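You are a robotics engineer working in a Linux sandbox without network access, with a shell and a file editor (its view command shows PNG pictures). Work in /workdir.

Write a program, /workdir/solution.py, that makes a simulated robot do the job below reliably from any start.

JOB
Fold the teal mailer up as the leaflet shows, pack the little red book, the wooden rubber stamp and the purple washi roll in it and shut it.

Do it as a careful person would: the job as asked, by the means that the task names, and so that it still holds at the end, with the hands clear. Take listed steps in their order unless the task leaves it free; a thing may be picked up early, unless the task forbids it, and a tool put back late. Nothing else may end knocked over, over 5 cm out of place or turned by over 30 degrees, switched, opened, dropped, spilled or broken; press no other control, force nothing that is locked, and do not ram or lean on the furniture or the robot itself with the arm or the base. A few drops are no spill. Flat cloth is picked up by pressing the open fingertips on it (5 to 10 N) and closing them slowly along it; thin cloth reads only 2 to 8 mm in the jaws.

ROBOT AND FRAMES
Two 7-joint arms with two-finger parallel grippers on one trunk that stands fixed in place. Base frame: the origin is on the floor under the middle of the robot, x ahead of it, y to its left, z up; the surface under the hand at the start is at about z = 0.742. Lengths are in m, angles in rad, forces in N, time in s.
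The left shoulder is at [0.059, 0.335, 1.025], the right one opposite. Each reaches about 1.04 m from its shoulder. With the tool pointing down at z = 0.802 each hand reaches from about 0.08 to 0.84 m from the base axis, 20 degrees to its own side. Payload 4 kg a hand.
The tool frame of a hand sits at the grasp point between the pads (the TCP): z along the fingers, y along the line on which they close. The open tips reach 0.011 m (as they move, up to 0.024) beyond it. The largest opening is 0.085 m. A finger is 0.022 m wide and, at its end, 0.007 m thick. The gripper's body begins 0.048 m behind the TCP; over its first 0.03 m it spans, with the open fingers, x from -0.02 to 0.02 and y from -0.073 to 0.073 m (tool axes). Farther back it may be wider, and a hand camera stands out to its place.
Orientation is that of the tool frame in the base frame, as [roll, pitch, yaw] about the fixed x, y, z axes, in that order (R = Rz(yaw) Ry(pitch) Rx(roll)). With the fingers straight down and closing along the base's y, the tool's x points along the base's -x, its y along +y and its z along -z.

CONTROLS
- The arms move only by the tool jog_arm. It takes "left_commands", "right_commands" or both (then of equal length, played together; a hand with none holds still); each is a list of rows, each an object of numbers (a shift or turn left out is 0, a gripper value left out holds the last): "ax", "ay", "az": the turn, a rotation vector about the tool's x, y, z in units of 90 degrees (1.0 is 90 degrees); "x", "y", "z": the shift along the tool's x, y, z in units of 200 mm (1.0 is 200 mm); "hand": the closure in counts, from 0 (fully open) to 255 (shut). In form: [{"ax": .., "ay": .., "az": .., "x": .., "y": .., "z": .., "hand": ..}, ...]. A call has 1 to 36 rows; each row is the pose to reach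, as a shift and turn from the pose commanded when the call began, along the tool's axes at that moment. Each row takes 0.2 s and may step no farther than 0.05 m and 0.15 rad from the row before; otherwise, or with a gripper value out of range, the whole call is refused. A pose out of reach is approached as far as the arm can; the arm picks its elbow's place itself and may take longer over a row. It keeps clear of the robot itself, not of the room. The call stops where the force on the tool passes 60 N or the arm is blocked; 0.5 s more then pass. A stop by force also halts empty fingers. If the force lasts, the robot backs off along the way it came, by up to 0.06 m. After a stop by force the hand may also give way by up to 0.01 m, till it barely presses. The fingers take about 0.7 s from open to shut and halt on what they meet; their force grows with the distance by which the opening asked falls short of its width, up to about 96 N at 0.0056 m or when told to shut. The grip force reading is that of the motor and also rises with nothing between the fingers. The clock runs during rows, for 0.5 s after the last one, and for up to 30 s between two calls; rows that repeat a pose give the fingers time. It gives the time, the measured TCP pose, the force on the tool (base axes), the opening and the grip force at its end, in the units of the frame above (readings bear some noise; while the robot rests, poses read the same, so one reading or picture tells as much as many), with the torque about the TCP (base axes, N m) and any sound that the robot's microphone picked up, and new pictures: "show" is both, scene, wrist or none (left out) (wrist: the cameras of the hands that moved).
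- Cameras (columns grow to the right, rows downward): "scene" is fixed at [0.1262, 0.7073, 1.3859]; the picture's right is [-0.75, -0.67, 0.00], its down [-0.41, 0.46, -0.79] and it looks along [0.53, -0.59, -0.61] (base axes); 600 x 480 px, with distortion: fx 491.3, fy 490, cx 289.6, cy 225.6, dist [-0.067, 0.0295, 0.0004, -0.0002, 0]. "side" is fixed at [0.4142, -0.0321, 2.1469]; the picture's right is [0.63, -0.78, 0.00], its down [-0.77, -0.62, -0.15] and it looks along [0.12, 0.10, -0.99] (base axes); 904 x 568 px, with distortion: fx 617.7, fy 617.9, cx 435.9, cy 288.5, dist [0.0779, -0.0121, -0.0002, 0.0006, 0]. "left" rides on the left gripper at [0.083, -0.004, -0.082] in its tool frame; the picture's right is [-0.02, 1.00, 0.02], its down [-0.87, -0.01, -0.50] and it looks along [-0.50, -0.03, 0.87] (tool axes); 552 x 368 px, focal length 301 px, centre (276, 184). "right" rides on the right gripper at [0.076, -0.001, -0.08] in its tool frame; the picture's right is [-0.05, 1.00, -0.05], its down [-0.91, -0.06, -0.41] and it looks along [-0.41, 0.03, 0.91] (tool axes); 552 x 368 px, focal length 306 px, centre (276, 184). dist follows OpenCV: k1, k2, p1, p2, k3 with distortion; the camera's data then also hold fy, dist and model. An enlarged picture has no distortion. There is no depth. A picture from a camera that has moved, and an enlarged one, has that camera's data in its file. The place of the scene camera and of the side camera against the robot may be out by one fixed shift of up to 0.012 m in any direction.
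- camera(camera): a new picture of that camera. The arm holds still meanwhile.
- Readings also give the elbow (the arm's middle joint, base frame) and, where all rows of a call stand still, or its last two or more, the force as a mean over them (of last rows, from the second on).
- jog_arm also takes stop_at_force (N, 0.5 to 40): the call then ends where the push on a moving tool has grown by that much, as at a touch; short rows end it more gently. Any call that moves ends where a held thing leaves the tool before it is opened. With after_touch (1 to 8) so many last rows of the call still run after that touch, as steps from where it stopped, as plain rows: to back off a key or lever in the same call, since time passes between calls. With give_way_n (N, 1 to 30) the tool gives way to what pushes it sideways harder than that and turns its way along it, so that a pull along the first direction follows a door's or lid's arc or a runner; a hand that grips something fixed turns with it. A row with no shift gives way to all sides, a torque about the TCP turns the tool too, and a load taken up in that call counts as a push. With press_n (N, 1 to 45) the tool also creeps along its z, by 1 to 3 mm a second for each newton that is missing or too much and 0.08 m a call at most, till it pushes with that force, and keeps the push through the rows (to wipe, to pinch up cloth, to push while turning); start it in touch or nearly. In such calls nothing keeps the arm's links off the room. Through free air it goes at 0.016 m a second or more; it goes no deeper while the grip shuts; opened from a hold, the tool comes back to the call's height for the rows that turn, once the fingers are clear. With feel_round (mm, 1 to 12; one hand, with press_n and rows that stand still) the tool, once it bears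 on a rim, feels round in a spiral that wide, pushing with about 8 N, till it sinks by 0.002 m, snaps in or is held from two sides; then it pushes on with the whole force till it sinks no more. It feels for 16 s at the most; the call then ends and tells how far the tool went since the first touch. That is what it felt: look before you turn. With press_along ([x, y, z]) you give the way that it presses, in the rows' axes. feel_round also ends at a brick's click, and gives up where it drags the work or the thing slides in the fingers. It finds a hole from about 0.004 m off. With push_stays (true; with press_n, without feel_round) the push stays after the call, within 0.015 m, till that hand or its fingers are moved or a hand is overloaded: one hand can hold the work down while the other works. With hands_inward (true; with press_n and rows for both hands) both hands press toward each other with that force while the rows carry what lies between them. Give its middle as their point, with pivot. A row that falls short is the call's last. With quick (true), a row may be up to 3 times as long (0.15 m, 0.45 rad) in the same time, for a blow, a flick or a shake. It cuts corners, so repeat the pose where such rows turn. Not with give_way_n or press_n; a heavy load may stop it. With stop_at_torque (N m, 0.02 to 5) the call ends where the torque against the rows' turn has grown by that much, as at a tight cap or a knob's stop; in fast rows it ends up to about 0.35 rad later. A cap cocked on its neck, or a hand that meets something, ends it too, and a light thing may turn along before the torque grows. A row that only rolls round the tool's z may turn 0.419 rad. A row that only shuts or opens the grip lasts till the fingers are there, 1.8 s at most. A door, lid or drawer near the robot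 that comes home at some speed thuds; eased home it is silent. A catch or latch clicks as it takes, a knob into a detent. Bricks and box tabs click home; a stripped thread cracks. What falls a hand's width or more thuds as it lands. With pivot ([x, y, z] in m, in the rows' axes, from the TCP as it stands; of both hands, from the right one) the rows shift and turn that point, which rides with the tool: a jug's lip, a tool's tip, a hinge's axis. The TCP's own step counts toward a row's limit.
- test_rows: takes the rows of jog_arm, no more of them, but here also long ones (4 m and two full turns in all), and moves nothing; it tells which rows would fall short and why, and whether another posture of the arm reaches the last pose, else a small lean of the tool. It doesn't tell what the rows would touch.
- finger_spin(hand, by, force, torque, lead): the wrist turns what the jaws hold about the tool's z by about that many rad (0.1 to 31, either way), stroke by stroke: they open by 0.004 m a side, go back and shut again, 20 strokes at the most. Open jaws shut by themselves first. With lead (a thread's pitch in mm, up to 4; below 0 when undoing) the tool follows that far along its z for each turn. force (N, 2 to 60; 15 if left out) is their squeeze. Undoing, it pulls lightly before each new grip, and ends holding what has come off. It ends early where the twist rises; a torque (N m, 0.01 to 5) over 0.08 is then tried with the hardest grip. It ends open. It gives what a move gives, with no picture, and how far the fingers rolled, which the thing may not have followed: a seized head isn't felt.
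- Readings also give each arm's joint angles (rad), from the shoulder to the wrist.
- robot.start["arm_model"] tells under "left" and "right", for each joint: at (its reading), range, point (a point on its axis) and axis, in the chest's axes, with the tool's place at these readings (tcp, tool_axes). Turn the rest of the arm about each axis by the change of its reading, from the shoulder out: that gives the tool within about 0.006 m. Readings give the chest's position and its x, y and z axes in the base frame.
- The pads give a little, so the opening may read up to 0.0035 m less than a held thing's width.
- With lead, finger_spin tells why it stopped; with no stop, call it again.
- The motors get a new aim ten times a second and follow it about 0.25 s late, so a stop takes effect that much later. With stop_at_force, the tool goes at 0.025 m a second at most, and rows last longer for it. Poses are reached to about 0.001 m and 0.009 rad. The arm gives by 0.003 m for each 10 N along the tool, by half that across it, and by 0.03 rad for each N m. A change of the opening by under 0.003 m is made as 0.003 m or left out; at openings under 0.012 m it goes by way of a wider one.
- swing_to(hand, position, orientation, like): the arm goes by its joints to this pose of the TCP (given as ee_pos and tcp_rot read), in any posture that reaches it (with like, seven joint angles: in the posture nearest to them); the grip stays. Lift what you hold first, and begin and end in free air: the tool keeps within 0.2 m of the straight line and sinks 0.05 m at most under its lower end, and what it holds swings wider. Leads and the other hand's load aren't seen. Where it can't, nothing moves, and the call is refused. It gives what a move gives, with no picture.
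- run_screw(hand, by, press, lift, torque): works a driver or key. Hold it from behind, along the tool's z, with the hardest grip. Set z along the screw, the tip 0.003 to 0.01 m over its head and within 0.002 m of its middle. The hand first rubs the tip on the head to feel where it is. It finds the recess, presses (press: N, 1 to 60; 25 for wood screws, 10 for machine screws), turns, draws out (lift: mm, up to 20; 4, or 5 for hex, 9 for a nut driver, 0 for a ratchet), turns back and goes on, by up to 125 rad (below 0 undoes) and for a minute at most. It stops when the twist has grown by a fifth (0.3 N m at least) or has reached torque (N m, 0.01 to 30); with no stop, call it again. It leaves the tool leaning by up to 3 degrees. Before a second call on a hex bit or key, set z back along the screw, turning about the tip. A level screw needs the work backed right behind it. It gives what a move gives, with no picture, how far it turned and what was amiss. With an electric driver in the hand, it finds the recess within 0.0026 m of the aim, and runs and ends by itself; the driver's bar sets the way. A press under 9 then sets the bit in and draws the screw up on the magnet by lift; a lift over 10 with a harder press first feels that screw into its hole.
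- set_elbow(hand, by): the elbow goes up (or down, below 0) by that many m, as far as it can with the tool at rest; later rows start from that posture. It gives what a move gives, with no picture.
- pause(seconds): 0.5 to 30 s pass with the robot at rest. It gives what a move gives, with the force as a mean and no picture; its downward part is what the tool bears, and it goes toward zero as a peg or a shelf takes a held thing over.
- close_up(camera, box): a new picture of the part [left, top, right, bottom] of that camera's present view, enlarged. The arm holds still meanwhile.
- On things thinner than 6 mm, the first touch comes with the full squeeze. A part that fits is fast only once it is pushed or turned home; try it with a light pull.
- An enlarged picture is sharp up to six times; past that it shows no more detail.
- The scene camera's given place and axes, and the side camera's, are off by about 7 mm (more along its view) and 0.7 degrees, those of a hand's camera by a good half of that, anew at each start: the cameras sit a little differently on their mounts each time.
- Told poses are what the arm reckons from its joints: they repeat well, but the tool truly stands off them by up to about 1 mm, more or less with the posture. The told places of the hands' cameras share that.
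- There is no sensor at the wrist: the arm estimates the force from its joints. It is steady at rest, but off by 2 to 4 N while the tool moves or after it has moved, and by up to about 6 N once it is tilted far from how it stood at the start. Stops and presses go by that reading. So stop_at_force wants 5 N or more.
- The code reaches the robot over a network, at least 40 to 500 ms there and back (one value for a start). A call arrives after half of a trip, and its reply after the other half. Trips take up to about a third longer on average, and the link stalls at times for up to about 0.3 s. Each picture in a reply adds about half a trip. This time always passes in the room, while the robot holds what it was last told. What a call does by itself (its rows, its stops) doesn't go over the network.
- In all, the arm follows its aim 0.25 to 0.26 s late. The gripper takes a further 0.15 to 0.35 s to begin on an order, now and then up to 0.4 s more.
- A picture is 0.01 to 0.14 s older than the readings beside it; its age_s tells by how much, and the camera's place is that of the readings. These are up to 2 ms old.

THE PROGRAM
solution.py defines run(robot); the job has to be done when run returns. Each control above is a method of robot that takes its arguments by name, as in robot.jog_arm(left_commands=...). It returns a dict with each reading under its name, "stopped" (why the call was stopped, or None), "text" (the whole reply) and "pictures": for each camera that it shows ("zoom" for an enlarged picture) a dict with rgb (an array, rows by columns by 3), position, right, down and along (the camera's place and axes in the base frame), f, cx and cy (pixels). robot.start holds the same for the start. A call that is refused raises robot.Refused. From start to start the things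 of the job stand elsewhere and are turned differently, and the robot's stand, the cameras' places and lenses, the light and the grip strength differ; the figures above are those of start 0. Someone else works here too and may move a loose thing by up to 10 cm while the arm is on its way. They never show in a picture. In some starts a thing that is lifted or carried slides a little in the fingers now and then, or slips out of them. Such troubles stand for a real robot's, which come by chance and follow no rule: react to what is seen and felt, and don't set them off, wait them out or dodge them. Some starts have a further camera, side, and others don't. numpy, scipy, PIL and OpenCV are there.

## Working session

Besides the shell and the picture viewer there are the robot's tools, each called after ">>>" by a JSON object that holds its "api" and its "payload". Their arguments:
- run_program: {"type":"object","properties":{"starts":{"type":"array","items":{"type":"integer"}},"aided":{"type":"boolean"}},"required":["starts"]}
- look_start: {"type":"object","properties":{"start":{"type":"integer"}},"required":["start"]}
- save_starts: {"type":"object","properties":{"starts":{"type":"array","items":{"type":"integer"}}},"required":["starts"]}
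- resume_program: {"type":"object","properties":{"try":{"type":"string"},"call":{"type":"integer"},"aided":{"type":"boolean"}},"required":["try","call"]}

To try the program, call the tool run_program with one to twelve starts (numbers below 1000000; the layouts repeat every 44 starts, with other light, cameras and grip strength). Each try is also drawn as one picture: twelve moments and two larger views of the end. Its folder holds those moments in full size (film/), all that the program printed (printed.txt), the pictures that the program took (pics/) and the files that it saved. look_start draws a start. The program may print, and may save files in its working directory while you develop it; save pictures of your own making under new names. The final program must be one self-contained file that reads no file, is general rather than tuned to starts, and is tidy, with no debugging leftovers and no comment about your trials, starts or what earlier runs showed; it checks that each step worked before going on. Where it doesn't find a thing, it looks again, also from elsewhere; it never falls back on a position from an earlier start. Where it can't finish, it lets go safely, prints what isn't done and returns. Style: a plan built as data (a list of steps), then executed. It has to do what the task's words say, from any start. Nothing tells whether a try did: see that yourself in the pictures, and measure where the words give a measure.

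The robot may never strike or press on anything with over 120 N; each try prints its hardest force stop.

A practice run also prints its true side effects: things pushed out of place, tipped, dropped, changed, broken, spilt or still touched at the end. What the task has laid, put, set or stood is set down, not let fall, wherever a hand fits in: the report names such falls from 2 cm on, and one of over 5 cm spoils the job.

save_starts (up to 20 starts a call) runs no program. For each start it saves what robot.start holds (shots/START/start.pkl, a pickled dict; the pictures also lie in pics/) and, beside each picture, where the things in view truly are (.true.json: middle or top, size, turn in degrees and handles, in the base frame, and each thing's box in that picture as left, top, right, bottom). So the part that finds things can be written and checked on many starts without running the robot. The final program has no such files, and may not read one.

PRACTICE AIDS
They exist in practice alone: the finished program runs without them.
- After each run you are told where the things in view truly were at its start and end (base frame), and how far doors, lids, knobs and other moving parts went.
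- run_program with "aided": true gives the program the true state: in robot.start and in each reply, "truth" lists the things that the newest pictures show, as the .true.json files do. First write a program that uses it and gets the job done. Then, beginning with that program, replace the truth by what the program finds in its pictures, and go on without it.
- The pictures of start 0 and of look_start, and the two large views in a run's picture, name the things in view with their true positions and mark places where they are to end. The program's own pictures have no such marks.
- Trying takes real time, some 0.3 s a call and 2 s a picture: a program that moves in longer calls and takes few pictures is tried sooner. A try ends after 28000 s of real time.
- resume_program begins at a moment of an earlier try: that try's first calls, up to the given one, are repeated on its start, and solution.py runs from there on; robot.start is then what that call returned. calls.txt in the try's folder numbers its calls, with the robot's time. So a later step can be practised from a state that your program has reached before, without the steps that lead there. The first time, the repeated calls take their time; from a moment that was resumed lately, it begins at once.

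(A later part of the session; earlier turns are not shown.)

```bash
cd /workdir && ls runs | tail -15 && dev/s 68 1015 7 22 | cut -c1-260 | head -150
```

```text
067_start462
067_start464
067_start466
067_start467
067_start468
067_start471
067_start489
068_start1000
068_start1003
068_start1007
068_start1010
068_start1012
068_start1015
068_start466
068_start467
# 068_start1015
== 7 raise the back wall
48 103s go_freely L(215.8 95.7 99.3) e(0.3 -0.2 -0.4) F(-2 0 0) w42.9 R(-16.1 3.5 99.8) e(0.4 -0.5 -0.1) F(0 0 0) w0.0
49 105s go_freely L(221.4 98.1 17.4) e(0.4 -0.2 -0.5) F(0 1 2) w46.0 R(-14.6 4.8 13.9) e(0.5 -0.1 0.2) F(1 -1 1) w0.0
50 107s hold_down R(-11.6 7.1 4.8) e(3.2 2.0 14.0) F(-1 -3 19) w0.0
51 108s press R(-10.2 8.3 4.5) e(4.6 2.9 21.6) F(-2 -3 27) w0.0
52 109s press R(-8.8 9.6 4.6) e(5.8 4.2 27.6) F(-2 -5 34) w0.0
53 110s press R(-8.6 9.9 4.5) e(6.0 4.4 30.1) F(-3 -5 38) w0.0
56 LOOK(-2 9 0) 0.98
57 114s lift_by_edge L(217.2 96.7 3.6) e(0.8 -0.0 1.5) F(1 2 2) w46.0 rF(-3 -4 38)
58 115s lift_by_edge L(212.5 95.7 3.5) e(2.7 1.2 1.3) F(4 3 2) w46.4 g2 rF(-3 -4 38)
59 117s lift_by_edge L(209.3 96.0 3.6) e(5.9 3.7 1.3) F(10 6 -1) w47.1 g6 rF(-5 -6 38)
60 118s lift_by_edge L(208.5 96.2 3.9) e(7.0 4.5 1.6) F(13 6 0) w47.5 g7 rF(-6 -7 39)
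61 124s lift_by_edge L(205.6 101.0 97.1) e(-0.2 -0.3 -0.4) F(-1 1 1) w46.0 rF(-3 -4 37)
64 LOOK(-1 1 0) 0.97 lid=4[8]
65 128s go_freely L(221.2 98.1 17.9) e(0.2 -0.2 0.0) F(-1 0 2) w46.0 rF(-3 -4 37)
66 130s lift_by_edge L(218.3 96.8 3.8) e(1.9 0.1 1.7) F(2 1 4) w46.0 rF(-3 -4 37)
67 132s lift_by_edge L(212.4 95.6 3.7) e(2.7 1.3 1.6) F(4 2 3) w45.6 g2 rF(-3 -4 37)
68 134s lift_by_edge L(210.2 96.3 4.3) e(6.8 4.1 2.1) F(11 4 3) w46.4 g6 rF(-4 -4 38)
69 136s lift_by_edge L(207.5 96.0 5.1) e(9.3 5.6 3.0) F(0 2 2) w46.0 g3 J(0.2 1.0 0.8 1.4 -0.8 1.1 -1.5)
   ! stopped in row 3 (left hand): the held thing left the tool
70 137s lift_by_edge L(206.6 96.0 6.0) e(8.4 5.5 3.7) F(14 7 3) w47.1 g9 R(-10.0 1.1 4.4) e(2.5 5.1 30.0) F(-9 -8 41) w0.0
71 138s lift_by_edge L(206.2 96.1 6.2) e(10.2 6.4 3.9) F(16 7 2) w47.1 g9 rF(-9 -8 41)
72 144s lift_by_edge L(193.8 99.2 106.5) e(0.1 -0.1 -0.7) F(-2 1 1) w45.2 rF(-4 -4 38)
75 LOOK(-1 0 -1) 0.97 back=10[7] lid=8[14]
76 154s raise_back L(15.8 103.2 161.4) e(-0.4 -0.5 0.6) F(2 1 1) w45.2 rF(-3 -3 38)
77 156s raise_back L(15.8 103.2 161.4) e(-0.4 -0.5 0.6) F(2 1 2) w45.2 rF(-3 -3 38)
78 158s raise_back L(158.9 101.1 162.1) e(-0.3 -0.1 -0.6) F(0 -0 0) w45.2 rF(-3 -2 37)
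81 LOOK(1 1 0) 0.97 back=38[35] lid=13[18] lbe=-4[0]
== 8 crease the back wall
82 162s let_go R(-12.8 -5.9 18.1) e(0.2 -0.6 -1.2) F(0 -1 0) w0.0
83 170s go_freely L(269.4 118.7 117.3) e(-0.1 -0.7 -0.4) F(-2 0 0) w0.0 R(0.7 -166.7 98.7) e(1.1 0.3 -1.2) F(2 -1 1) w68.8
84 172s go_freely L(272.7 119.7 116.3) e(-0.2 -0.3 -0.1) F(-1 0 0) w0.0 R(1.1 -172.2 14.5) e(1.1 -0.4 -0.7) F(2 -2 0) w68.8
85 174s hold_down R(3.2 -170.7 8.0) e(3.1 1.3 9.5) F(0 -3 16) w69.9 g5
86 175s press R(3.2 -170.7 7.9) e(3.1 1.3 13.5) F(-1 -3 20) w70.3 g6
87 176s press R(3.7 -170.5 7.9) e(3.6 1.5 15.4) F(-2 -4 24) w70.7 g8
90 LOOK(-4 -6 0) 0.97 lbe=-3
91 183s overfold_back L(28.2 10.3 52.5) e(1.0 0.3 -0.4) F(0 -0 3) w0.0 rF(-1 -3 24)
92 186s crease_down L(18.3 10.0 46.7) e(1.3 0.1 1.8) F(3 -1 3) w0.0 rF(-1 -3 23)
93 188s crease_down L(15.9 10.2 44.4) e(2.3 0.2 3.5) F(3 2 10) w0.0 rF(-1 -3 23)
94 191s crease_down L(13.7 10.0 43.4) e(3.5 -0.0 6.8) F(6 2 16) w0.0 rF(-1 -3 23)
95 193s crease_down L(12.8 10.1 42.2) e(5.5 0.2 10.1) F(7 2 23) w0.0 rF(-1 -3 23)
96 195s crease_down L(11.8 10.3 41.2) e(6.9 0.3 13.8) F(8 2 32) w0.0 rF(0 -3 22)
97 196s crease_down L(11.5 10.1 40.4) e(6.6 0.2 13.0) F(7 2 30) w0.0 rF(-1 -3 23)
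98 198s crease_down L(10.3 10.2 38.7) e(7.5 0.2 16.7) F(7 3 40) w0.0 rF(0 -3 22)
99 200s crease_down L(10.0 10.1 38.3) e(7.3 0.1 16.3) F(7 3 39) w0.0 rF(0 -3 22)
100 201s crease_down L(9.5 10.2 37.8) e(6.8 0.2 15.8) F(6 4 37) w0.0 rF(0 -3 22)
101 202s crease_down L(9.0 10.2 36.9) e(6.2 0.1 14.9) F(6 4 36) w0.0 rF(0 -3 22)
102 204s crease_down L(8.8 10.1 36.5) e(6.0 0.1 14.5) F(5 3 35) w0.0 rF(0 -3 22)
103 205s crease_down L(8.3 10.3 36.5) e(5.5 0.3 14.5) F(5 3 34) w0.0 rF(0 -3 22)
104 207s crease_down L(8.0 10.3 36.1) e(5.3 0.3 14.1) F(5 3 33) w0.0 rF(-1 -3 22)
105 208s crease_down L(7.9 10.1 35.7) e(5.1 0.1 13.7) F(5 3 32) w0.0 rF(0 -3 22)
106 210s crease_down L(7.7 10.1 35.4) e(5.0 0.0 13.4) F(5 3 32) w0.0 rF(-1 -3 22)
107 211s crease_down L(7.6 10.0 34.9) e(4.8 -0.0 12.9) F(4 3 31) w0.0 rF(-1 -3 22)
108 217s crease_down L(7.0 9.9 34.0) e(4.3 -0.1 12.0) F(4 2 29) w0.0 rF(-1 -3 22)
109 223s overfold_back L(161.4 218.9 211.4) e(0.5 -1.1 -0.3) F(-2 0 0) w0.0 rF(-1 -3 23)
110 224s let_go R(4.2 -166.5 21.3) e(0.6 -0.3 -1.3) F(2 -2 0) w68.8
113 LOOK(-2 -2 0) 0.90 front=82 back=98[92] lid=1[10] lbe=-24[-45] rbe=-45[-16]
== 9 take hold of the front wall
114 230s hold_front_wall R(-63.3 -42.6 44.0) e(1.4 -0.6 -1.0) F(1 -1 1) w44.1
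115 234s hold_front_wall R(-59.2 -42.5 44.2) e(0.5 -0.4 -0.7) F(1 0 3) w2.7 g41
116 235s hold_front_wall R(-58.0 -42.1 44.3) e(1.6 -0.1 3.4) F(2 -1 7) w2.7 g41
119 LOOK(2 0 0) 0.85 front=88 lbe=-25
== 10 draw the mailer out
120 237s slide_mailer R(-61.4 -42.9 44.3) e(0.5 -0.6 -0.6) F(2 -2 4) w2.7 g41
121 240s slide_mailer R(-60.8 -42.0 44.4) e(0.9 0.4 3.6) F(1 0 8) w2.7 g41
124 LOOK(0 0 0) 0.69 back=98[87]
== 11 fold the left ears in
125 246s go_freely L(45.5 194.9 26.4) e(0.1 0.0 -0.6) F(-1 1 0) w0.0 rF(0 0 8)
128 LOOK(0 -0 0) 0.64 lbe=-25[-16] rbe=-45
129 252s fold_ears L(45.6 195.1 26.9) e(0.2 0.3 -0.1) F(-2 1 0) w0.0 rF(0 0 8)
132 LOOK(0 0 0) 0.55 back=87 rbe=-45[-16]
133 262s fold_ear L(42.9 55.3 26.5) e(-0.2 -0.7 -0.6) F(-2 2 0) w0.0 rF(2 0 8)
134 267s fold_ear L(42.8 55.6 26.4) e(-0.3 -0.4 -0.7) F(-2 2 -1) w0.0 rF(2 0 8)
135 271s fold_ear L(25.8 178.5 26.2) e(0.4 -1.0 -0.8) F(-2 2 1) w0.0 rF(1 -1 8)
   LOST
138 LOOK(0 -1 0) 0.54 back=86[73] lid=2 lbe=97[94] rbe=-45
   LOST
141 LOOK(0 0 0) 0.55
142 285s fold_ear L(-33.9 61.4 27.1) e(0.3 -0.1 0.1) F(1 0 -1) w0.0 rF(1 -1 8)
143 290s fold_ear L(-42.7 55.8 25.9) e(0.0 -0.3 -1.1) F(0 1 0) w0.0 rF(0 0 10)
144 294s fold_ear L(-26.0 179.3 27.3) e(0.2 -0.8 0.3) F(-1 1 0) w0.0 rF(0 -4 9)
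   LOST
147 LOOK(0 0 -0) 0.61 lfe=101 rbe=-45[-16]
== 12 change hands
148 302s go_freely L(-65.2 41.5 44.9) e(-0.4 -0.6 -0.1) F(-2 1 1) w44.5 rF(2 0 9)
149 308s hold_front_wall L(-59.6 41.3 44.3) e(0.1 -0.7 -0.6) F(-3 0 -1) w3.0 g41 rF(2 -1 9)
150 310s hold_front_wall R(-60.1 -41.6 44.8) e(2.2 0.1 3.4) F(2 -1 1) w30.0
151 311s hold_front_wall L(-58.7 41.5 44.3) e(1.0 -0.5 3.4) F(-3 0 12) w2.7 g41
   LOST
154 LOOK(1 0 0) 0.51 lid=2[10]
   LOST
157 LOOK(0 -0 0) 0.51 lbe=93
== 13 fold the right ears in
158 320s go_freely lF(-2 0 12) R(45.6 -195.1 25.9) e(0.1 -0.2 -1.2) F(2 0 1) w0.0
161 LOOK(0 0 0) 0.70 lid=2
162 326s fold_ears lF(-1 -1 12) R(45.7 -194.9 26.7) e(0.3 -0.1 -0.3) F(2 0 -0) w0.0
165 LOOK(0 0 0) 0.84 back=78[76]
166 336s fold_ear lF(0 1 11) R(43.5 -56.0 26.6) e(0.5 0.1 -0.4) F(1 -2 0) w0.0
167 341s fold_ear lF(0 1 10) R(43.6 -56.2 26.4) e(0.6 -0.1 -0.6) F(1 -2 0) w0.0
168 344s fold_ear lF(-1 -1 10) R(26.0 -178.8 26.2) e(0.6 0.7 -0.8) F(1 -2 0) w0.0
171 LOOK(0 0 0) 0.96 back=74[72] rbe=97[94]
172 355s fold_ear lF(-2 1 11) R(-33.1 -62.2 25.9) e(1.0 -0.7 -1.1) F(4 -1 0) w0.0
173 361s fold_ear lF(-1 0 11) R(-41.7 -56.3 25.7) e(1.0 -0.3 -1.2) F(5 -1 0) w0.0
174 365s fold_ear lF(0 -1 10) R(-25.7 -178.8 26.1) e(0.5 1.2 -0.8) F(2 -1 0) w0.0
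177 LOOK(0 -0 0) 0.98 lid=6 rfe=97
== 14 set the back wall upright
178 371s go_freely lF(-2 -1 12) R(87.9 -192.0 140.7) e(1.2 0.0 -1.0) F(3 -1 1) w45.2
181 LOOK(0 0 0) 0.98
182 376s square_back_wall lF(-1 0 10) R(31.1 -131.4 149.6) e(0.7 0.6 -0.5) F(4 -1 -2) w45.2
183 378s square_back_wall lF(-2 -1 11) R(48.7 -191.6 148.8) e(0.1 0.4 -1.1) F(2 0 1) w45.2
186 LOOK(0 0 0) 0.95 back=87 lid=10
== 15 raise the right outer wall
187 384s go_freely lF(0 -1 11) R(-19.6 -266.6 30.4) e(0.5 0.3 -0.7) F(2 1 1) w0.0
190 LOOK(0 0 0) 0.96
191 388s raise_side L(-59.8 47.2 51.7) e(0.5 -0.7 0.4) F(-1 1 -1) w2.7 g41 R(-18.7 -242.3 5.0) e(1.4 -0.3 -1.0) F(1 -3 0) w0.0
192 390s raise_side L(-59.5 41.5 43.9) e(0.8 -0.5 3.2) F(-3 1 9) w2.7 g41
193 395s raise_side lF(-3 1 9) R(-19.6 -140.0 119.8) e(0.4 0.1 -0.8) F(0 -2 -1) w74.9
196 LOOK(1 1 0) 0.94 ro=85 rt=6 ri=6
== 16 roll the right inner wall in
197 402s roll_side lF(-1 -1 9) R(-19.2 -78.6 27.9) e(0.8 -0.3 -1.1) F(0 -1 3) w47.1
198 407s roll_side lF(0 1 9) R(-18.4 -95.9 22.5) e(1.5 0.8 1.5) F(0 0 5) w13.3 g10
201 LOOK(0 0 0) 0.93 rfe=90 rbe=90 ro=90 rt=73[69] ri=107[111]
202 410s roll_side lF(0 1 9) R(-18.5 -96.0 22.5) e(1.4 0.7 1.5) F(1 -1 5) w13.7 g10
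203 413s roll_side lF(0 -0 9) R(-8.4 -98.2 11.7) e(1.6 1.0 4.7) F(-3 0 9) w14.1
   ! heard: click, click
204 414s press lF(0 0 9) R(-7.5 -96.6 11.3) e(2.5 2.5 10.2) F(-4 -1 16) w14.1
205 415s press lF(0 0 9) R(-7.4 -96.3 11.2) e(2.6 2.7 12.6) F(-5 -1 20) w14.1
206 417s roll_side lF(0 0 9) R(-7.3 -96.4 11.1) e(2.7 2.7 12.5) F(-5 -1 19) w14.1
207 420s roll_side lF(-1 2 9) R(-8.9 -99.7 18.9) e(1.4 -0.5 -1.3) F(-1 -1 0) w35.0
208 422s roll_side lF(0 3 9) R(-39.6 -239.5 119.6) e(0.3 0.5 -0.5) F(0 0 1) w0.0
211 LOOK(-1 -1 0) 0.93 rt=90[85] ri=90[95]
== 17 change hands
212 429s go_freely lF(-2 -3 12) R(-62.9 -42.5 45.0) e(1.8 -0.4 -0.0) F(1 -1 0) w44.1
213 434s hold_front_wall lF(-1 1 10) R(-59.2 -42.2 44.3) e(0.5 -0.2 -0.6) F(2 -1 0) w2.7 g41 T(0.8 0.3 0.4)
214 437s hold_front_wall L(-59.4 41.6 43.9) e(0.1 -0.2 2.5) F(0 0 1) w30.0
215 438s hold_front_wall R(-57.7 -41.3 44.3) e(1.9 0.7 3.4) F(0 0 5) w2.7 g41
218 LOOK(2 -1 -1) 0.94 ERR(-0.8 -1.7 -0.4)
== 18 raise the left outer wall
219 444s go_freely L(-19.7 266.5 31.0) e(0.3 -0.4 -0.1) F(-1 1 0) w0.0
222 LOOK(0 0 0) 0.96 ERR(-1.4 -1.6 -0.1)
223 449s raise_side L(-20.4 241.9 5.5) e(-0.4 -0.0 -0.6) F(-1 2 1) w0.0 R(-60.0 -48.4 50.5) e(0.9 -0.3 -0.8) F(2 0 0) w2.7 g40
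224 450s raise_side R(-59.3 -42.0 44.4) e(1.6 0.1 3.5) F(-1 -2 9) w2.7 g41
225 455s raise_side L(-19.5 140.0 120.4) e(0.5 -0.1 -0.3) F(0 0 -1) w75.2 rF(0 -2 9)
228 LOOK(1 -1 0) 0.93 ERR(-1.4 -1.2 -0.2) lo=87 lt=6 li=6
== 19 roll the left inner wall in
229 463s roll_side L(-12.9 82.6 46.3) e(5.4 5.2 16.6) F(-7 12 26) w49.0 T(-1.9 -2.6 0.5) rF(4 -8 8)
230 467s roll_side L(-12.8 92.2 40.2) e(4.7 -3.1 18.9) F(-8 -1 25) w14.8 g22 T(-3.1 -2.9 -0.2) rF(7 0 7)
   LOST
233 LOOK(13 -8 -7) 0.73 lfe=90 lbe=90 lo=90 lt=73[68] li=107[112] lw=-1[4]
```

View /workdir/runs/068_start1015/film.png

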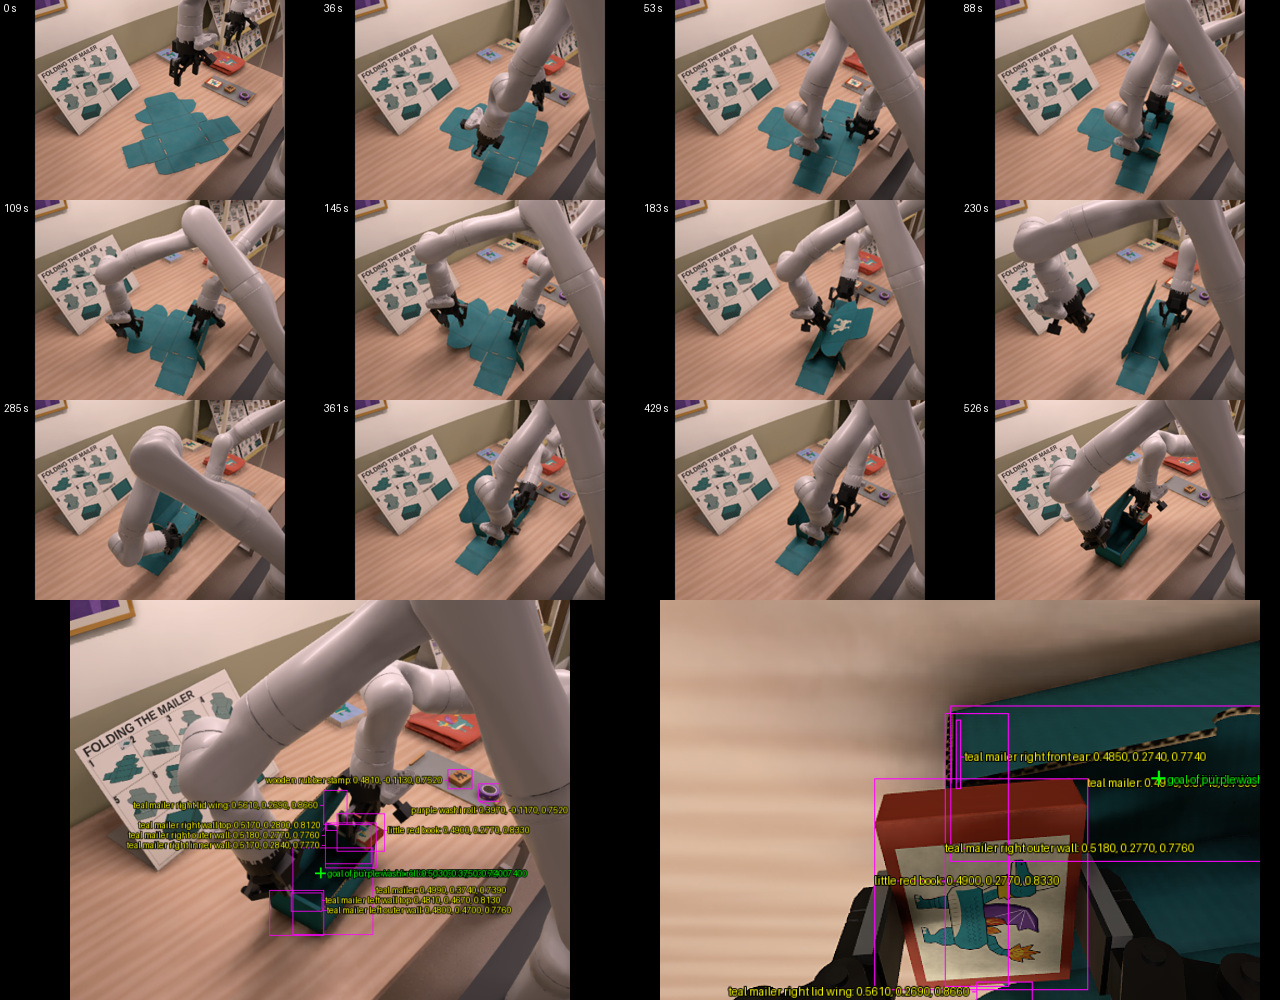

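```bash
cd /workdir && dev/s 68 1015 19 22 | cut -c1-260 | head -80
```

```text
# 068_start1015
== 19 roll the left inner wall in
229 463s roll_side L(-12.9 82.6 46.3) e(5.4 5.2 16.6) F(-7 12 26) w49.0 T(-1.9 -2.6 0.5) rF(4 -8 8)
230 467s roll_side L(-12.8 92.2 40.2) e(4.7 -3.1 18.9) F(-8 -1 25) w14.8 g22 T(-3.1 -2.9 -0.2) rF(7 0 7)
   LOST
233 LOOK(13 -8 -7) 0.73 lfe=90 lbe=90 lo=90 lt=73[68] li=107[112] lw=-1[4]
234 471s roll_side L(-14.8 93.7 40.8) e(2.8 -1.8 19.5) F(-13 -1 29) w15.2 g9 T(-2.6 -3.2 0.1) rF(14 3 8)
235 474s roll_side L(-5.0 92.8 27.8) e(3.1 -6.2 20.1) F(-14 -5 31) w13.7 T(-0.1 -2.4 -0.3) rF(13 3 0)
   ! heard: click, click
236 476s roll_side L(-4.7 92.9 27.6) e(3.4 -6.1 19.9) F(-14 -5 31) w13.7 T(-0.2 -2.5 -0.3) rF(13 4 1)
237 478s roll_side L(-8.2 95.3 31.9) e(1.0 -4.0 11.3) F(-11 -3 18) w35.0 T(0.2 -2.2 -0.5) rF(11 2 5)
238 481s roll_side L(-39.9 239.3 120.9) e(0.1 -0.6 0.9) F(-1 -1 1) w0.0
   LOST
241 LOOK(-14 7 7) 0.75 ERR(-1.0 -1.4 -0.3) back=85[90] lid=8[16] lt=90 li=90 lw=-1
== 20 draw the box to the tray
242 484s slide_mailer R(-60.7 -42.9 44.1) e(0.5 -0.4 -0.8) F(1 -1 1) w2.7 g40
243 486s slide_mailer R(-59.0 -41.8 43.9) e(2.1 0.7 3.0) F(2 0 7) w2.7 g41
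246 LOOK(1 0 0) 0.69 ERR(-0.5 -1.2 -0.5) li=90[100]
== 21 let go of the front wall
247 491s leave_front_wall R(-60.3 -42.7 43.5) e(1.3 0.2 -0.9) F(1 -1 1) w30.0
248 493s leave_front_wall R(-130.7 -213.4 133.6) e(1.0 -0.5 -0.9) F(1 1 -1) w30.0
== 22 pack the book
249 495s go_freely R(-28.8 -265.6 114.2) e(1.2 -0.5 -0.8) F(1 -1 0) w30.0
250 499s home_in R(-29.1 -265.0 109.8) e(0.8 -0.0 -1.1) F(1 -1 0) w76.8
251 500s go_freely R(79.8 -295.0 111.0) e(1.9 -0.2 0.1) F(0 0 0) w76.8
252   FIND book 0.84 (79 -297 22 5) w57.1 ERR(-1 0 0 0 0) 
253 503s go_freely R(80.5 -296.2 40.2) e(1.7 0.7 -0.6) F(0 0 -1) w76.8
254   FIND book 0.83 (79 -297 22 5) w56.8 ERR(0 0 0 0 0) 
255 505s take R(80.1 -296.5 32.8) e(0.8 0.1 -0.2) F(0 -0 0) w66.9
256 507s take R(80.4 -296.6 10.2) e(1.1 0.0 -0.8) F(2 1 1) w66.9
257 510s take R(80.4 -296.5 8.7) e(1.3 0.1 0.1) F(1 0 1) w57.4 g16
259 512s take R(80.4 -296.6 40.6) e(1.3 0.0 0.0) F(0 0 -1) w57.4 g17
260 518s carry_in R(-29.1 -264.9 42.9) e(0.8 0.2 -0.6) F(0 -1 1) w57.4 g16
261 521s carry_in R(-14.0 11.6 101.6) e(1.0 -0.4 -0.9) F(-1 0 0) w57.4 g17
   LOST
264 LOOK(4 109 6) 0.72 ERR(0.5 -1.3 -0.2) back=84 lt=90[80] li=90 book(-26 -96 107 -6)
   SEAT 0.97 scale - 0 (1.4 0.2 5.5) tilt 0
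266 526s carry_in R(-8.8 -31.9 91.3) e(-13.8 -43.9 63.7) F(1 0 -1) w57.4 g17 J(1.0 1.4 -0.6 0.0 0.7 1.7 2.2)
   ! right hand out of reach, approached as far as the arm can: row 4 (row 4: joint 4 at its end (1 is at the shoulder); short by 0.024 m and 0.017 rad)
~~~~~^^^^^^^^^^^^^^^^^^^^^^^^^^
  File "solution.py", line 297, in go_together
    raise Failed("a move fell short: " + (stopped or "out of reach"))
<run_path>.Failed: a move fell short: out of reach
```

```bash
cd /workdir && wc -l src/*.py && cat src/d_fold.py
```

```text
  332 src/a_core.py
  347 src/b_see.py
  115 src/c_things.py
  419 src/d_fold.py
  201 src/e_pack.py
  167 src/f_shut.py
  166 src/z_plan.py
 1747 total

# ---------------------------------------------------------------- ways of handling card

def moved(pose, by):
    return pose._replace(tcp=pose.tcp + by)


def drawn_back(pose, by):
    return moved(pose, -by * pose.rotation[:, 2])


def travel(job, height=130, **goals):
    """Up, across and down to a pose, with one hand or both."""
    paths = {}
    for hand, goal in goals.items():
        now = job.hands.asked(hand)
        paths[hand] = [pose._replace(tcp=pose.tcp + Z * max(0, height - tips_of(pose)[2])) for pose in (now, goal)] + [goal]
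    job.hands.go_freely(paths)


def travel_round(job, **goals):
    """Up, out to the hand's own side where it has room to turn, and in and down to a pose."""
    paths = {}
    for hand, goal in goals.items():
        raised = [pose._replace(tcp=pose.tcp + Z * max(0, 100 - tips_of(pose)[2])) for pose in (job.hands.asked(hand), goal)]
        aside = [pose._replace(tcp=pose.tcp + SIDE[hand] * Y * max(0, 230 - SIDE[hand] * (pose.tcp - 60 * pose.rotation[:, 2])[1]))
                 for pose in raised]
        paths[hand] = [raised[0], *aside, raised[1], goal]
    job.hands.go_freely(paths)


def over(spot, rotation, width, height):
    """The pose with the lowest edge of the fingertips at this height over a spot."""
    lowest = HALF_FINGER * abs(rotation[2, 0]) + (width / 2 + TIP) * abs(rotation[2, 1])
    return tips_at((*spot, height + lowest), rotation, width)


def press(job, hand, force):
    """Lower a hand that is in touch, or nearly, till it bears down with this force."""
    for _ in range(6):
        missing = force - job.hands.force(hand)[2]
        if missing < 4:
            return
        job.hands.go(hand, job.hands.shifted(hand, -Z * min(8, 0.45 * missing)), step=4)


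def hold_down(job, hand, force):
    """Press the fingertips, which stand a little over the card, down on it."""
    pose = job.hands.asked(hand)
    job.hands.go(hand, over(tips_of(pose)[:2], pose.rotation, pose.width, CARD - 0.4 * force), step=5)
    press(job, hand, force)
    job.look()


def let_go(job, hand, height=15):
    hands = job.hands
    hands.go(hand, hands.shifted(hand, Z * (hands.held_off(hand)[2] + height)), step=12)


def pad_at(point, toward, rotation, width):
    """The pose that puts the end of the pad which faces this way at the point."""
    across = rotation[:, 1] * np.sign(rotation[:, 1] @ toward)
    return tips_at(point + across * width / 2, rotation, width)


class Edge(namedtuple("Edge", "panel spot inward rotation width")):
    """Where a pad takes a flat panel by a cut edge, and how the hand stands for it."""

    def pad(self, point):
        return pad_at(point, self.inward, self.rotation, self.width)

    def beside(self, gap, height):
        return self.pad(np.append(self.spot, height) - self.inward * gap)


def lift_by_edge(job, hand, edge, push, angle, stays):
    """Press a pad against a cut edge, raise the panel by it and let it sink back as far as it will.

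    Where the card juts out over the table's edge, the pad is kept high enough not to catch on that.
    """
    hands, inward = job.hands, edge.inward
    hands.go(hand, edge.beside(6, -0.8), edge.beside(3, -0.8), step=5)
    free, depth, given, height = hands.force(hand), -3.0, 0.0, -0.8
    for _ in range(8):
        missing = push - (free - hands.force(hand)) @ inward
        if missing < 1 or given > 18:
            break
        press(job, OTHER[hand], 40)
        height, farther = max(height, 0.7 - hands.held_off(hand)[2]), np.clip(0.9 * missing, 2, 7)
        hands.go(hand, edge.beside(-depth, height), edge.beside(-depth - farther, height), step=3)
        depth += farther
        given = depth + hands.held_off(hand) @ inward
    if (free - hands.force(hand)) @ inward < 6:
        raise Failed("the pad does not bear on the edge")
    job.mailer.bend[edge.panel] = stays
    crease = job.mailer.crease(edge.panel, edge.spot)
    crease = crease._replace(point=crease.point + inward * given)
    contact = np.append(edge.spot, height + 0.3) + inward * depth
    way = [(0, a) for a in spread(1, angle, 3)] + [(5, angle - 7), (15, angle - 17), (30, angle - 27)]
    hands.go(hand, *[edge.pad(crease.carry(contact - inward * away, a)) for away, a in way], step=15)


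def start_crease(job, hand, edge, on_floor, push, angle, enough):
    """While the other hand holds the floor down, lift a flat panel till it stays far enough up for a finger to get behind it."""
    hands, other = job.hands, OTHER[hand]
    travel(job, 100, **{hand: edge.beside(8, 15), other: on_floor})
    hold_down(job, other, 40)
    place = job.mailer.origin.copy()
    for attempt in range(5):
        with suppress(Failed):
            lift_by_edge(job, hand, edge, push, angle + 4 * (attempt > 0), 2 * enough)
        lifted = job.stands(edge.panel, enough, 70)
        slid = np.linalg.norm(job.mailer.origin - place) > 16
        if slid or hands.force(other)[2] < 20:
            let_go(job, other)
            hands.go_freely({other: [on_floor]})
            hold_down(job, other, 40)
            place = job.mailer.origin.copy()
        if lifted:
            return
        push *= 0.7 if slid or push > 20 else 1.3
        travel(job, 100, **{hand: edge.beside(8, 15)})
    raise Failed(f"the {edge.panel} wall would not lift")


def against(crease, angle, radius, rotation):
    """The pose in which the shut fingertips bear on a panel's back."""
    ahead = crease.ahead(angle)
    stand_out = max(finger_stands_out(rotation, s * rotation[:, 1], ahead) for s in (1, -1))
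    return tips_at(crease.back_face(angle, radius) - ahead * stand_out, rotation)


def behind_edge(crease, angle, radius, overlap):
    """Where a pad's end is that overlaps a rising panel's edge, and bears on its back once it is past upright."""
    if angle < 90:
        return crease.back_face(angle, radius) - overlap * Z
    return crease.back_face(angle, radius - overlap)


def crease_down(job, hand, pose_at, angle, last):
    """Press a wall over, slowly as the card yields, and keep it there till its crease has set."""
    hands = job.hands
    for _ in range(16):
        if np.linalg.norm(hands.force(hand)) < 32:
            angle = min(angle + 5, last)
        hands.go(hand, pose_at(angle), step=1.5, rest=2)
        if angle == last:
            break
    hands.go(hand, pose_at(angle), rest=25)


def hold_front_wall(job, hand):
    """Take the mailer by its front wall, from the other hand if that holds it."""
    hands, other, s = job.hands, OTHER[hand], SIDE[hand]

    def astride(width):
        return tips_at((-59.7, 42 * s, 45), stance(90 * s, (-1, 25 * s)), width)

    ready = moved(astride(44), -5 * X)
    if job.holder:
        travel_round(job, **{hand: ready})
    else:
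        hands.go(hand, moved(ready, (-70, 120 * s, 90)), moved(ready, (-40, 0, 60)), moved(ready, 40 * Z), ready)
    hands.go(hand, *map(astride, spread(40, 0.7, 5)), rest=4)
    if job.holder:
        hands.go(other, hands.shifted(other, width=30), rest=4)
    hands.go(hand, hands.shifted(hand, -4 * Z))
    job.holder = hand
    job.look()


def leave_front_wall(job):
    hands, hand = job.hands, job.holder
    hands.go(hand, hands.shifted(hand, 3 * Z), hands.shifted(hand, 3 * Z, 30), rest=4)
    hands.go(hand, hands.shifted(hand, 45 * Z), hands.shifted(hand, (-70, 0, 70)), hands.shifted(hand, (-70, 170 * SIDE[hand], 90)))
    job.holder = None


# ---------------------------------------------------------------- the folds

FACING = 20


def square_up(job):
    """Push the flat blank by two corners till it faces the robot, within easy reach and clear of the tray."""
    hands, mailer = job.hands, job.mailer
    x, y, z = mailer.origin
    job.nearest = max(425, min(x - 22, job.tray.middle[0] - 75))
    goal = np.array([job.nearest, max(np.clip(y, 210, 270), job.tray.left_edge + 295), z])
    for _ in range(3):
        start, yaw = mailer.origin.copy(), mailer.yaw
        if abs(FACING - yaw) < 3 and np.all(np.abs(goal - start) < (12, 20, 99)):
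            return
        stages = [Mailer(start + (goal - start) * part, yaw + (FACING - yaw) * part) for part in spread(0, 1, 0.1)]
        ready, paths = {}, {}
        for hand, s in SIDE.items():
            inward = X * np.sign(stages[5].from_base(stages[6].to_base((0, 158 * s, 0)))[0])
            rotation = stance(0, 16 * inward[:2])
            pushing = over((-72 * inward[0], 159 * s), rotation, 0, -0.5)
            ready[hand] = moved(pushing, (-6 * inward[0], 5 * s, 15))
            path = [moved(ready[hand], -15 * Z)]
            path += [Pose(mailer.from_base(stage.to_base(pushing.tcp)), turn(Z, stage.yaw - yaw) @ rotation, 0) for stage in stages]
            paths[hand] = path + [moved(path[-1], 5 * (s * Y - inward) + up * Z) for up in (0, 50)]
        travel(job, 60, **ready)
        hands.go_together(paths, step=12)
        mailer.origin, mailer.yaw = goal.copy(), FACING
        job.look(slid=10)
    if abs(FACING - mailer.yaw) > 8:
        raise Failed("the blank would not turn")


def raise_front(job):
    hands, mailer = job.hands, job.mailer
    edge = Edge("front", (-132, -30), X, stance(-90, (-7, 0)), 45)
    start_crease(job, "right", edge, over((42, 12), stance(90, (0, 32)), 0, 10), 17, 65, 14)
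    crease, start = mailer.crease("front", edge.spot), mailer.bend["front"]

    def push(angle, away=0):
        part = np.interp(angle, (40, 100), (0, 1))
        tip = behind_edge(crease, angle, 70, 12) - X * away - Y * 12 * part
        return pad_at(tip, X, stance(-90, (-7, -17 * part)), edge.width)

    hands.go("right", push(start, 14), push(start, 3), *[push(a) for a in spread(start, 150, 6)], step=20)
    crease_down(job, "right", push, 150, 175)
    hands.go("right", *[push(a) for a in spread(165, 65, 10)])
    mailer.bend.update({"front": 92, "left front ear": -44, "right front ear": -44})
    job.check_raised("front", 72, 110)


def straighten(job):
    """A slippery blank turns while its front wall is bent: turn it back by that wall."""
    let_go(job, "left")
    if abs(job.mailer.yaw - FACING) > 3.5:
        job.hands.go("left", job.hands.shifted("left", (40, 60, 100)), job.hands.shifted("left", (60, 200, 120)))
        job.hands.go("right", job.hands.shifted("right", (-40, 0, 80)))
        job.look("front")
        hold_front_wall(job, "right")
        slide_mailer(job, *job.mailer.origin[:2], FACING)
        leave_front_wall(job)


def raise_back(job):
    hands, mailer = job.hands, job.mailer
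    inward = np.array([-cos(19), -sin(19), 0])
    edge = Edge("back", (234.5, 103), inward, stance(109, -7 * inward[:2]), 45)
    start_crease(job, "left", edge, over((-15, 5), stance(180, (-10, -15)), 0, 10), 12, 56, 5)
    crease, start = mailer.crease("back", edge.spot), mailer.bend["back"] + 0.6 * mailer.bend["lid"]

    def push(angle, away=0, up=0):
        part = np.interp(angle, (25, 70), (0, 1))
        tip = behind_edge(crease, angle, 172, 14) + (away, 0, up)
        return pad_at(tip, inward, stance(109 - 19 * part, (7, 2 + 23 * part)), edge.width)

    hands.go("left", push(start, 16), push(start, 4), *[push(a) for a in spread(start, 98, 4)], step=20, rest=12)
    hands.go("left", *[push(a) for a in spread(90, 56, 8)], push(56, 25, 30))
    mailer.bend["back"] = 44
    job.check_raised("back", 25, 70)


def overfold_back(job):
    hands, mailer = job.hands, job.mailer
    crease, start = mailer.crease("back", (0, 10)), mailer.bend["back"] + 0.7 * mailer.bend["lid"]

    def leaning(angle):
        return stance(90, (np.interp(angle, (40, 100, 130, 160), (-5, 20, 20, 0)), 10))

    def by_flap(angle, away=(0, 0, 0)):
        return tips_at(behind_edge(crease, angle, 251, 18) + BACKING * X + away, leaning(angle))

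    def on_back(angle, radius):
        return against(crease, angle, radius, leaning(angle))

    let_go(job, "right")
    travel(job, 100, right=over((0, -172), stance(-90, (0, -30)), 70, 10), left=by_flap(start, (30, 110, -50)))
    hold_down(job, "right", 25)
    hands.go("left", by_flap(start, (30, 0, 0)), *[by_flap(a) for a in spread(start, 90, 6)],
             *[on_back(a, 233) for a in spread(96, 126, 6)], on_back(128, 140), on_back(128, 60))
    crease_down(job, "left", lambda angle: on_back(angle, 60), 135, 180)
    hands.go("left", *[on_back(a, 60) for a in spread(165, 125, 10)], on_back(120, 140), *[on_back(a, 233) for a in spread(116, 68, 8)],
             moved(on_back(68, 233), 210 * Y))
    mailer.bend.update({"front": 85, "back": 98, "lid": -6, "left back ear": -45, "right back ear": -45})
    let_go(job, "right")
    job.check("back", 70, 118, "lid", "left back ear", "right back ear")


def slide_mailer(job, x, y, yaw):
    hands, mailer = job.hands, job.mailer
    held = hands.asked(job.holder)
    hands.go(job.holder, moved(held, 4 * Z))
    mailer.origin[:2], mailer.yaw = (x, y), yaw
    hands.go(job.holder, moved(held, 4 * Z), moved(held, 4 * Z), held, step=12)
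    job.look()


def place_mailer(job, x, y, yaw, from_tray, reach):
    """Slide the mailer by its front wall to a place, or as near to it as the tray and the right arm's reach allow."""
    shoulder, y = SHOULDER["right"], max(y, job.tray.left_edge + from_tray)
    farthest = shoulder[0] + np.sqrt(max(0, reach ** 2 - (y - shoulder[1]) ** 2))
    slide_mailer(job, min(x, max(farthest, job.nearest)), y, yaw)


def at_ear(hand, wall, angle, radius=44):
    """The pose in which the side of the shut fingers bears on an ear, low down."""
    s, outward = SIDE[hand], PANELS[wall].out
    crease = Crease(59 * outward + 95 * s * Y + 27 * Z, s * Y, -outward)
    lean = np.interp(angle, (0, 120), (-12, -10) if wall == "back" else (14, 5))
    return against(crease, angle, radius, stance(12 * s, (lean, 54 * s)))


def fold_ear(job, hand, wall):
    """Sweep an ear round till it lies against its wall, so that it springs back to square."""
    hands, name = job.hands, f"{hand} {wall} ear"
    way = [(0, 85), (-34, 88), (-50, 68), (-40, 50), *[(a, np.interp(a, (-30, 120), (47, 40))) for a in spread(-30, 176, 8)]]
    back = [*[(a, 40) for a in spread(166, 76, 10)], (30, 90)]
    for _ in range(2):
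        hands.go(hand, *[at_ear(hand, wall, *place) for place in way], step=20, rest=22)
        hands.go(hand, *[at_ear(hand, wall, *place) for place in back])
        job.mailer.bend[name] = 97
        if job.stands(name, 60, 130):
            return
    raise Failed(f"the {name} would not stay in")


def fold_ears(job, hand):
    outside = at_ear(hand, "back", 15, 100)
    travel_round(job, **{hand: outside})
    job.look()
    if job.mailer.bend["back"] > 85:
        inside = [tips_at((x, 84 * SIDE[hand], 42), outside.rotation) for x in (15, 54, 30)]
        job.hands.go(hand, *inside, outside, step=20)
        job.mailer.bend["back"] = 83
        job.look()
    fold_ear(job, hand, "back")
    fold_ear(job, hand, "front")


def square_back_wall(job, hand):
    """Folding its ears leaves the back wall leaning out: push it upright again by a wing of the lid."""
    s = SIDE[hand]

    def push(angle):
        return pad_at(job.mailer.bent(back=angle).spot(hand + " wing", (208, 132 * s, 0)), -X, stance(90 * s, (0, 35 * s)), 45)

    travel_round(job, **{hand: moved(push(68), 60 * s * Y)})
    job.look()
    job.hands.go(hand, *[push(a) for a in spread(68, 89, 3)], rest=2)
    job.hands.go(hand, push(82), moved(push(82), 60 * s * Y))
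    job.mailer.bend["back"] = 89
    job.check("back", 78, 100)


def behind_side_wall(mailer, hand, angle):
    """The pose in which the back of the inner finger bears on the free edge of a rising side wall."""
    s = SIDE[hand]
    rotation = stance(0, (0, s * np.interp(angle, (45, 75), (38, 20))))
    edge = mailer.crease(hand + " outer", (-20, 0)).back_face(angle, 153)
    overlap = np.interp(angle, (40, 80), (25, 18))
    tip = edge + overlap * rotation[:, 2] - s * BACKING * rotation[:, 1]
    return pad_at(tip, s * Y, rotation, np.interp(angle, (25, 70), (0, 75)))


def raise_side(job, hand):
    """Tip the mailer by its front wall, so that a finger gets under the side wall, and swing the wall up."""
    hands, mailer, s = job.hands, job.mailer, SIDE[hand]
    far_edge, under = Crease(-98.2 * s * Y, s * Y, Z), behind_side_wall(mailer, hand, 12.5)
    beside = moved(under, 25 * s * Y)
    travel_round(job, **{hand: moved(beside, 25 * Z)})
    for angle in (7, 10, 13):
        job.look()
        held = hands.asked(job.holder)
        level, tipped = (Pose(far_edge.carry(held.tcp + 4 * Z, a), turn(X, s * a) @ held.rotation, held.width) for a in (0, angle))
        hands.go_together({job.holder: [level, tipped], hand: [moved(beside, 25 * Z), beside, beside, under]}, step=8)
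        caught = s * hands.held_off(hand)[1] > 3
        if caught:
            hands.go(hand, beside, step=8)
        hands.go(job.holder, level, held, step=4)
        if not caught:
            break
    else:
        raise Failed(f"the finger does not get under the {hand} wall")
    hands.go(hand, *[behind_side_wall(mailer, hand, a) for a in spread(15, 90, 4)])
    mailer.bend.update({hand + " outer": 85, hand + " top": 6, hand + " inner": 6})
    job.check_raised(hand + " outer", 55, 115)


def roll_side(job, hand):
    """Bend the inner wall over with one finger, pinch it to the outer wall and press its tabs home."""
    hands, mailer, s = job.hands, job.mailer, SIDE[hand]

    def roll(angle):
        inner = Crease(np.array([-20, s * np.interp(angle, (0, 120), (98.2, 91.6)), np.interp(angle, (60, 140), (79, 75.5))]), Z, -s * Y)
        lean = np.interp(angle, (90, 150), (20, -7))
        rotation = stance(0, (np.interp(angle, (0, 80), (0, -8)), lean * s))
        ahead = inner.ahead(angle)
        tip = inner.back_face(angle, 61) - ahead * finger_stands_out(rotation, s * rotation[:, 1], ahead)
        return pad_at(tip, s * Y, rotation, (100 - s * tip[1]) / cos(lean) - 37 * sin(min(lean, 0)) if angle > 80 else 75)

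    pinch = tips_at((-20, 97 * s, 21), stance(0, (-8, -7 * s)), 10)
    guide = pad_at((-10, 92.5 * s, 19), s * Y, stance(0, (-20, 0)), 13.5)
    home, rolled = hands.clicks + 2, {hand + " top": 90, hand + " inner": 90}
    hands.go(hand, *map(roll, spread(10, 90, 8)), *map(roll, spread(94, 144, 4)), step=20)
    for force in (22, 32, 42):
        hands.go(hand, *map(roll, spread(147, 180, 3)), pinch, rest=5)
        job.lock({"front": 90, **{f"{hand} {part}": 90 for part in ("outer", "front ear", "back ear")},
                  hand + " top": 73, hand + " inner": 107})
        job.look()
        hands.go(hand, pinch._replace(width=guide.width), rest=3)
        hands.go(hand, guide, moved(guide, -12 * Z), step=2)
        press(job, hand, force)
        hands.go(hand, hands.asked(hand), rest=4)
        hands.go(hand, guide, guide._replace(width=35), rest=4)
        if hands.clicks >= home:
            break
    hands.go(hand, hands.shifted(hand, 70 * Z), tips_at((-40, 240 * s, 120), stance(0, (0, 15 * s))), step=25)
    mailer.bend.update(rolled)
    if hands.clicks < home:
        job.check(hand + " inner", 75, 120)
    job.lock(rolled)
    job.look()
```

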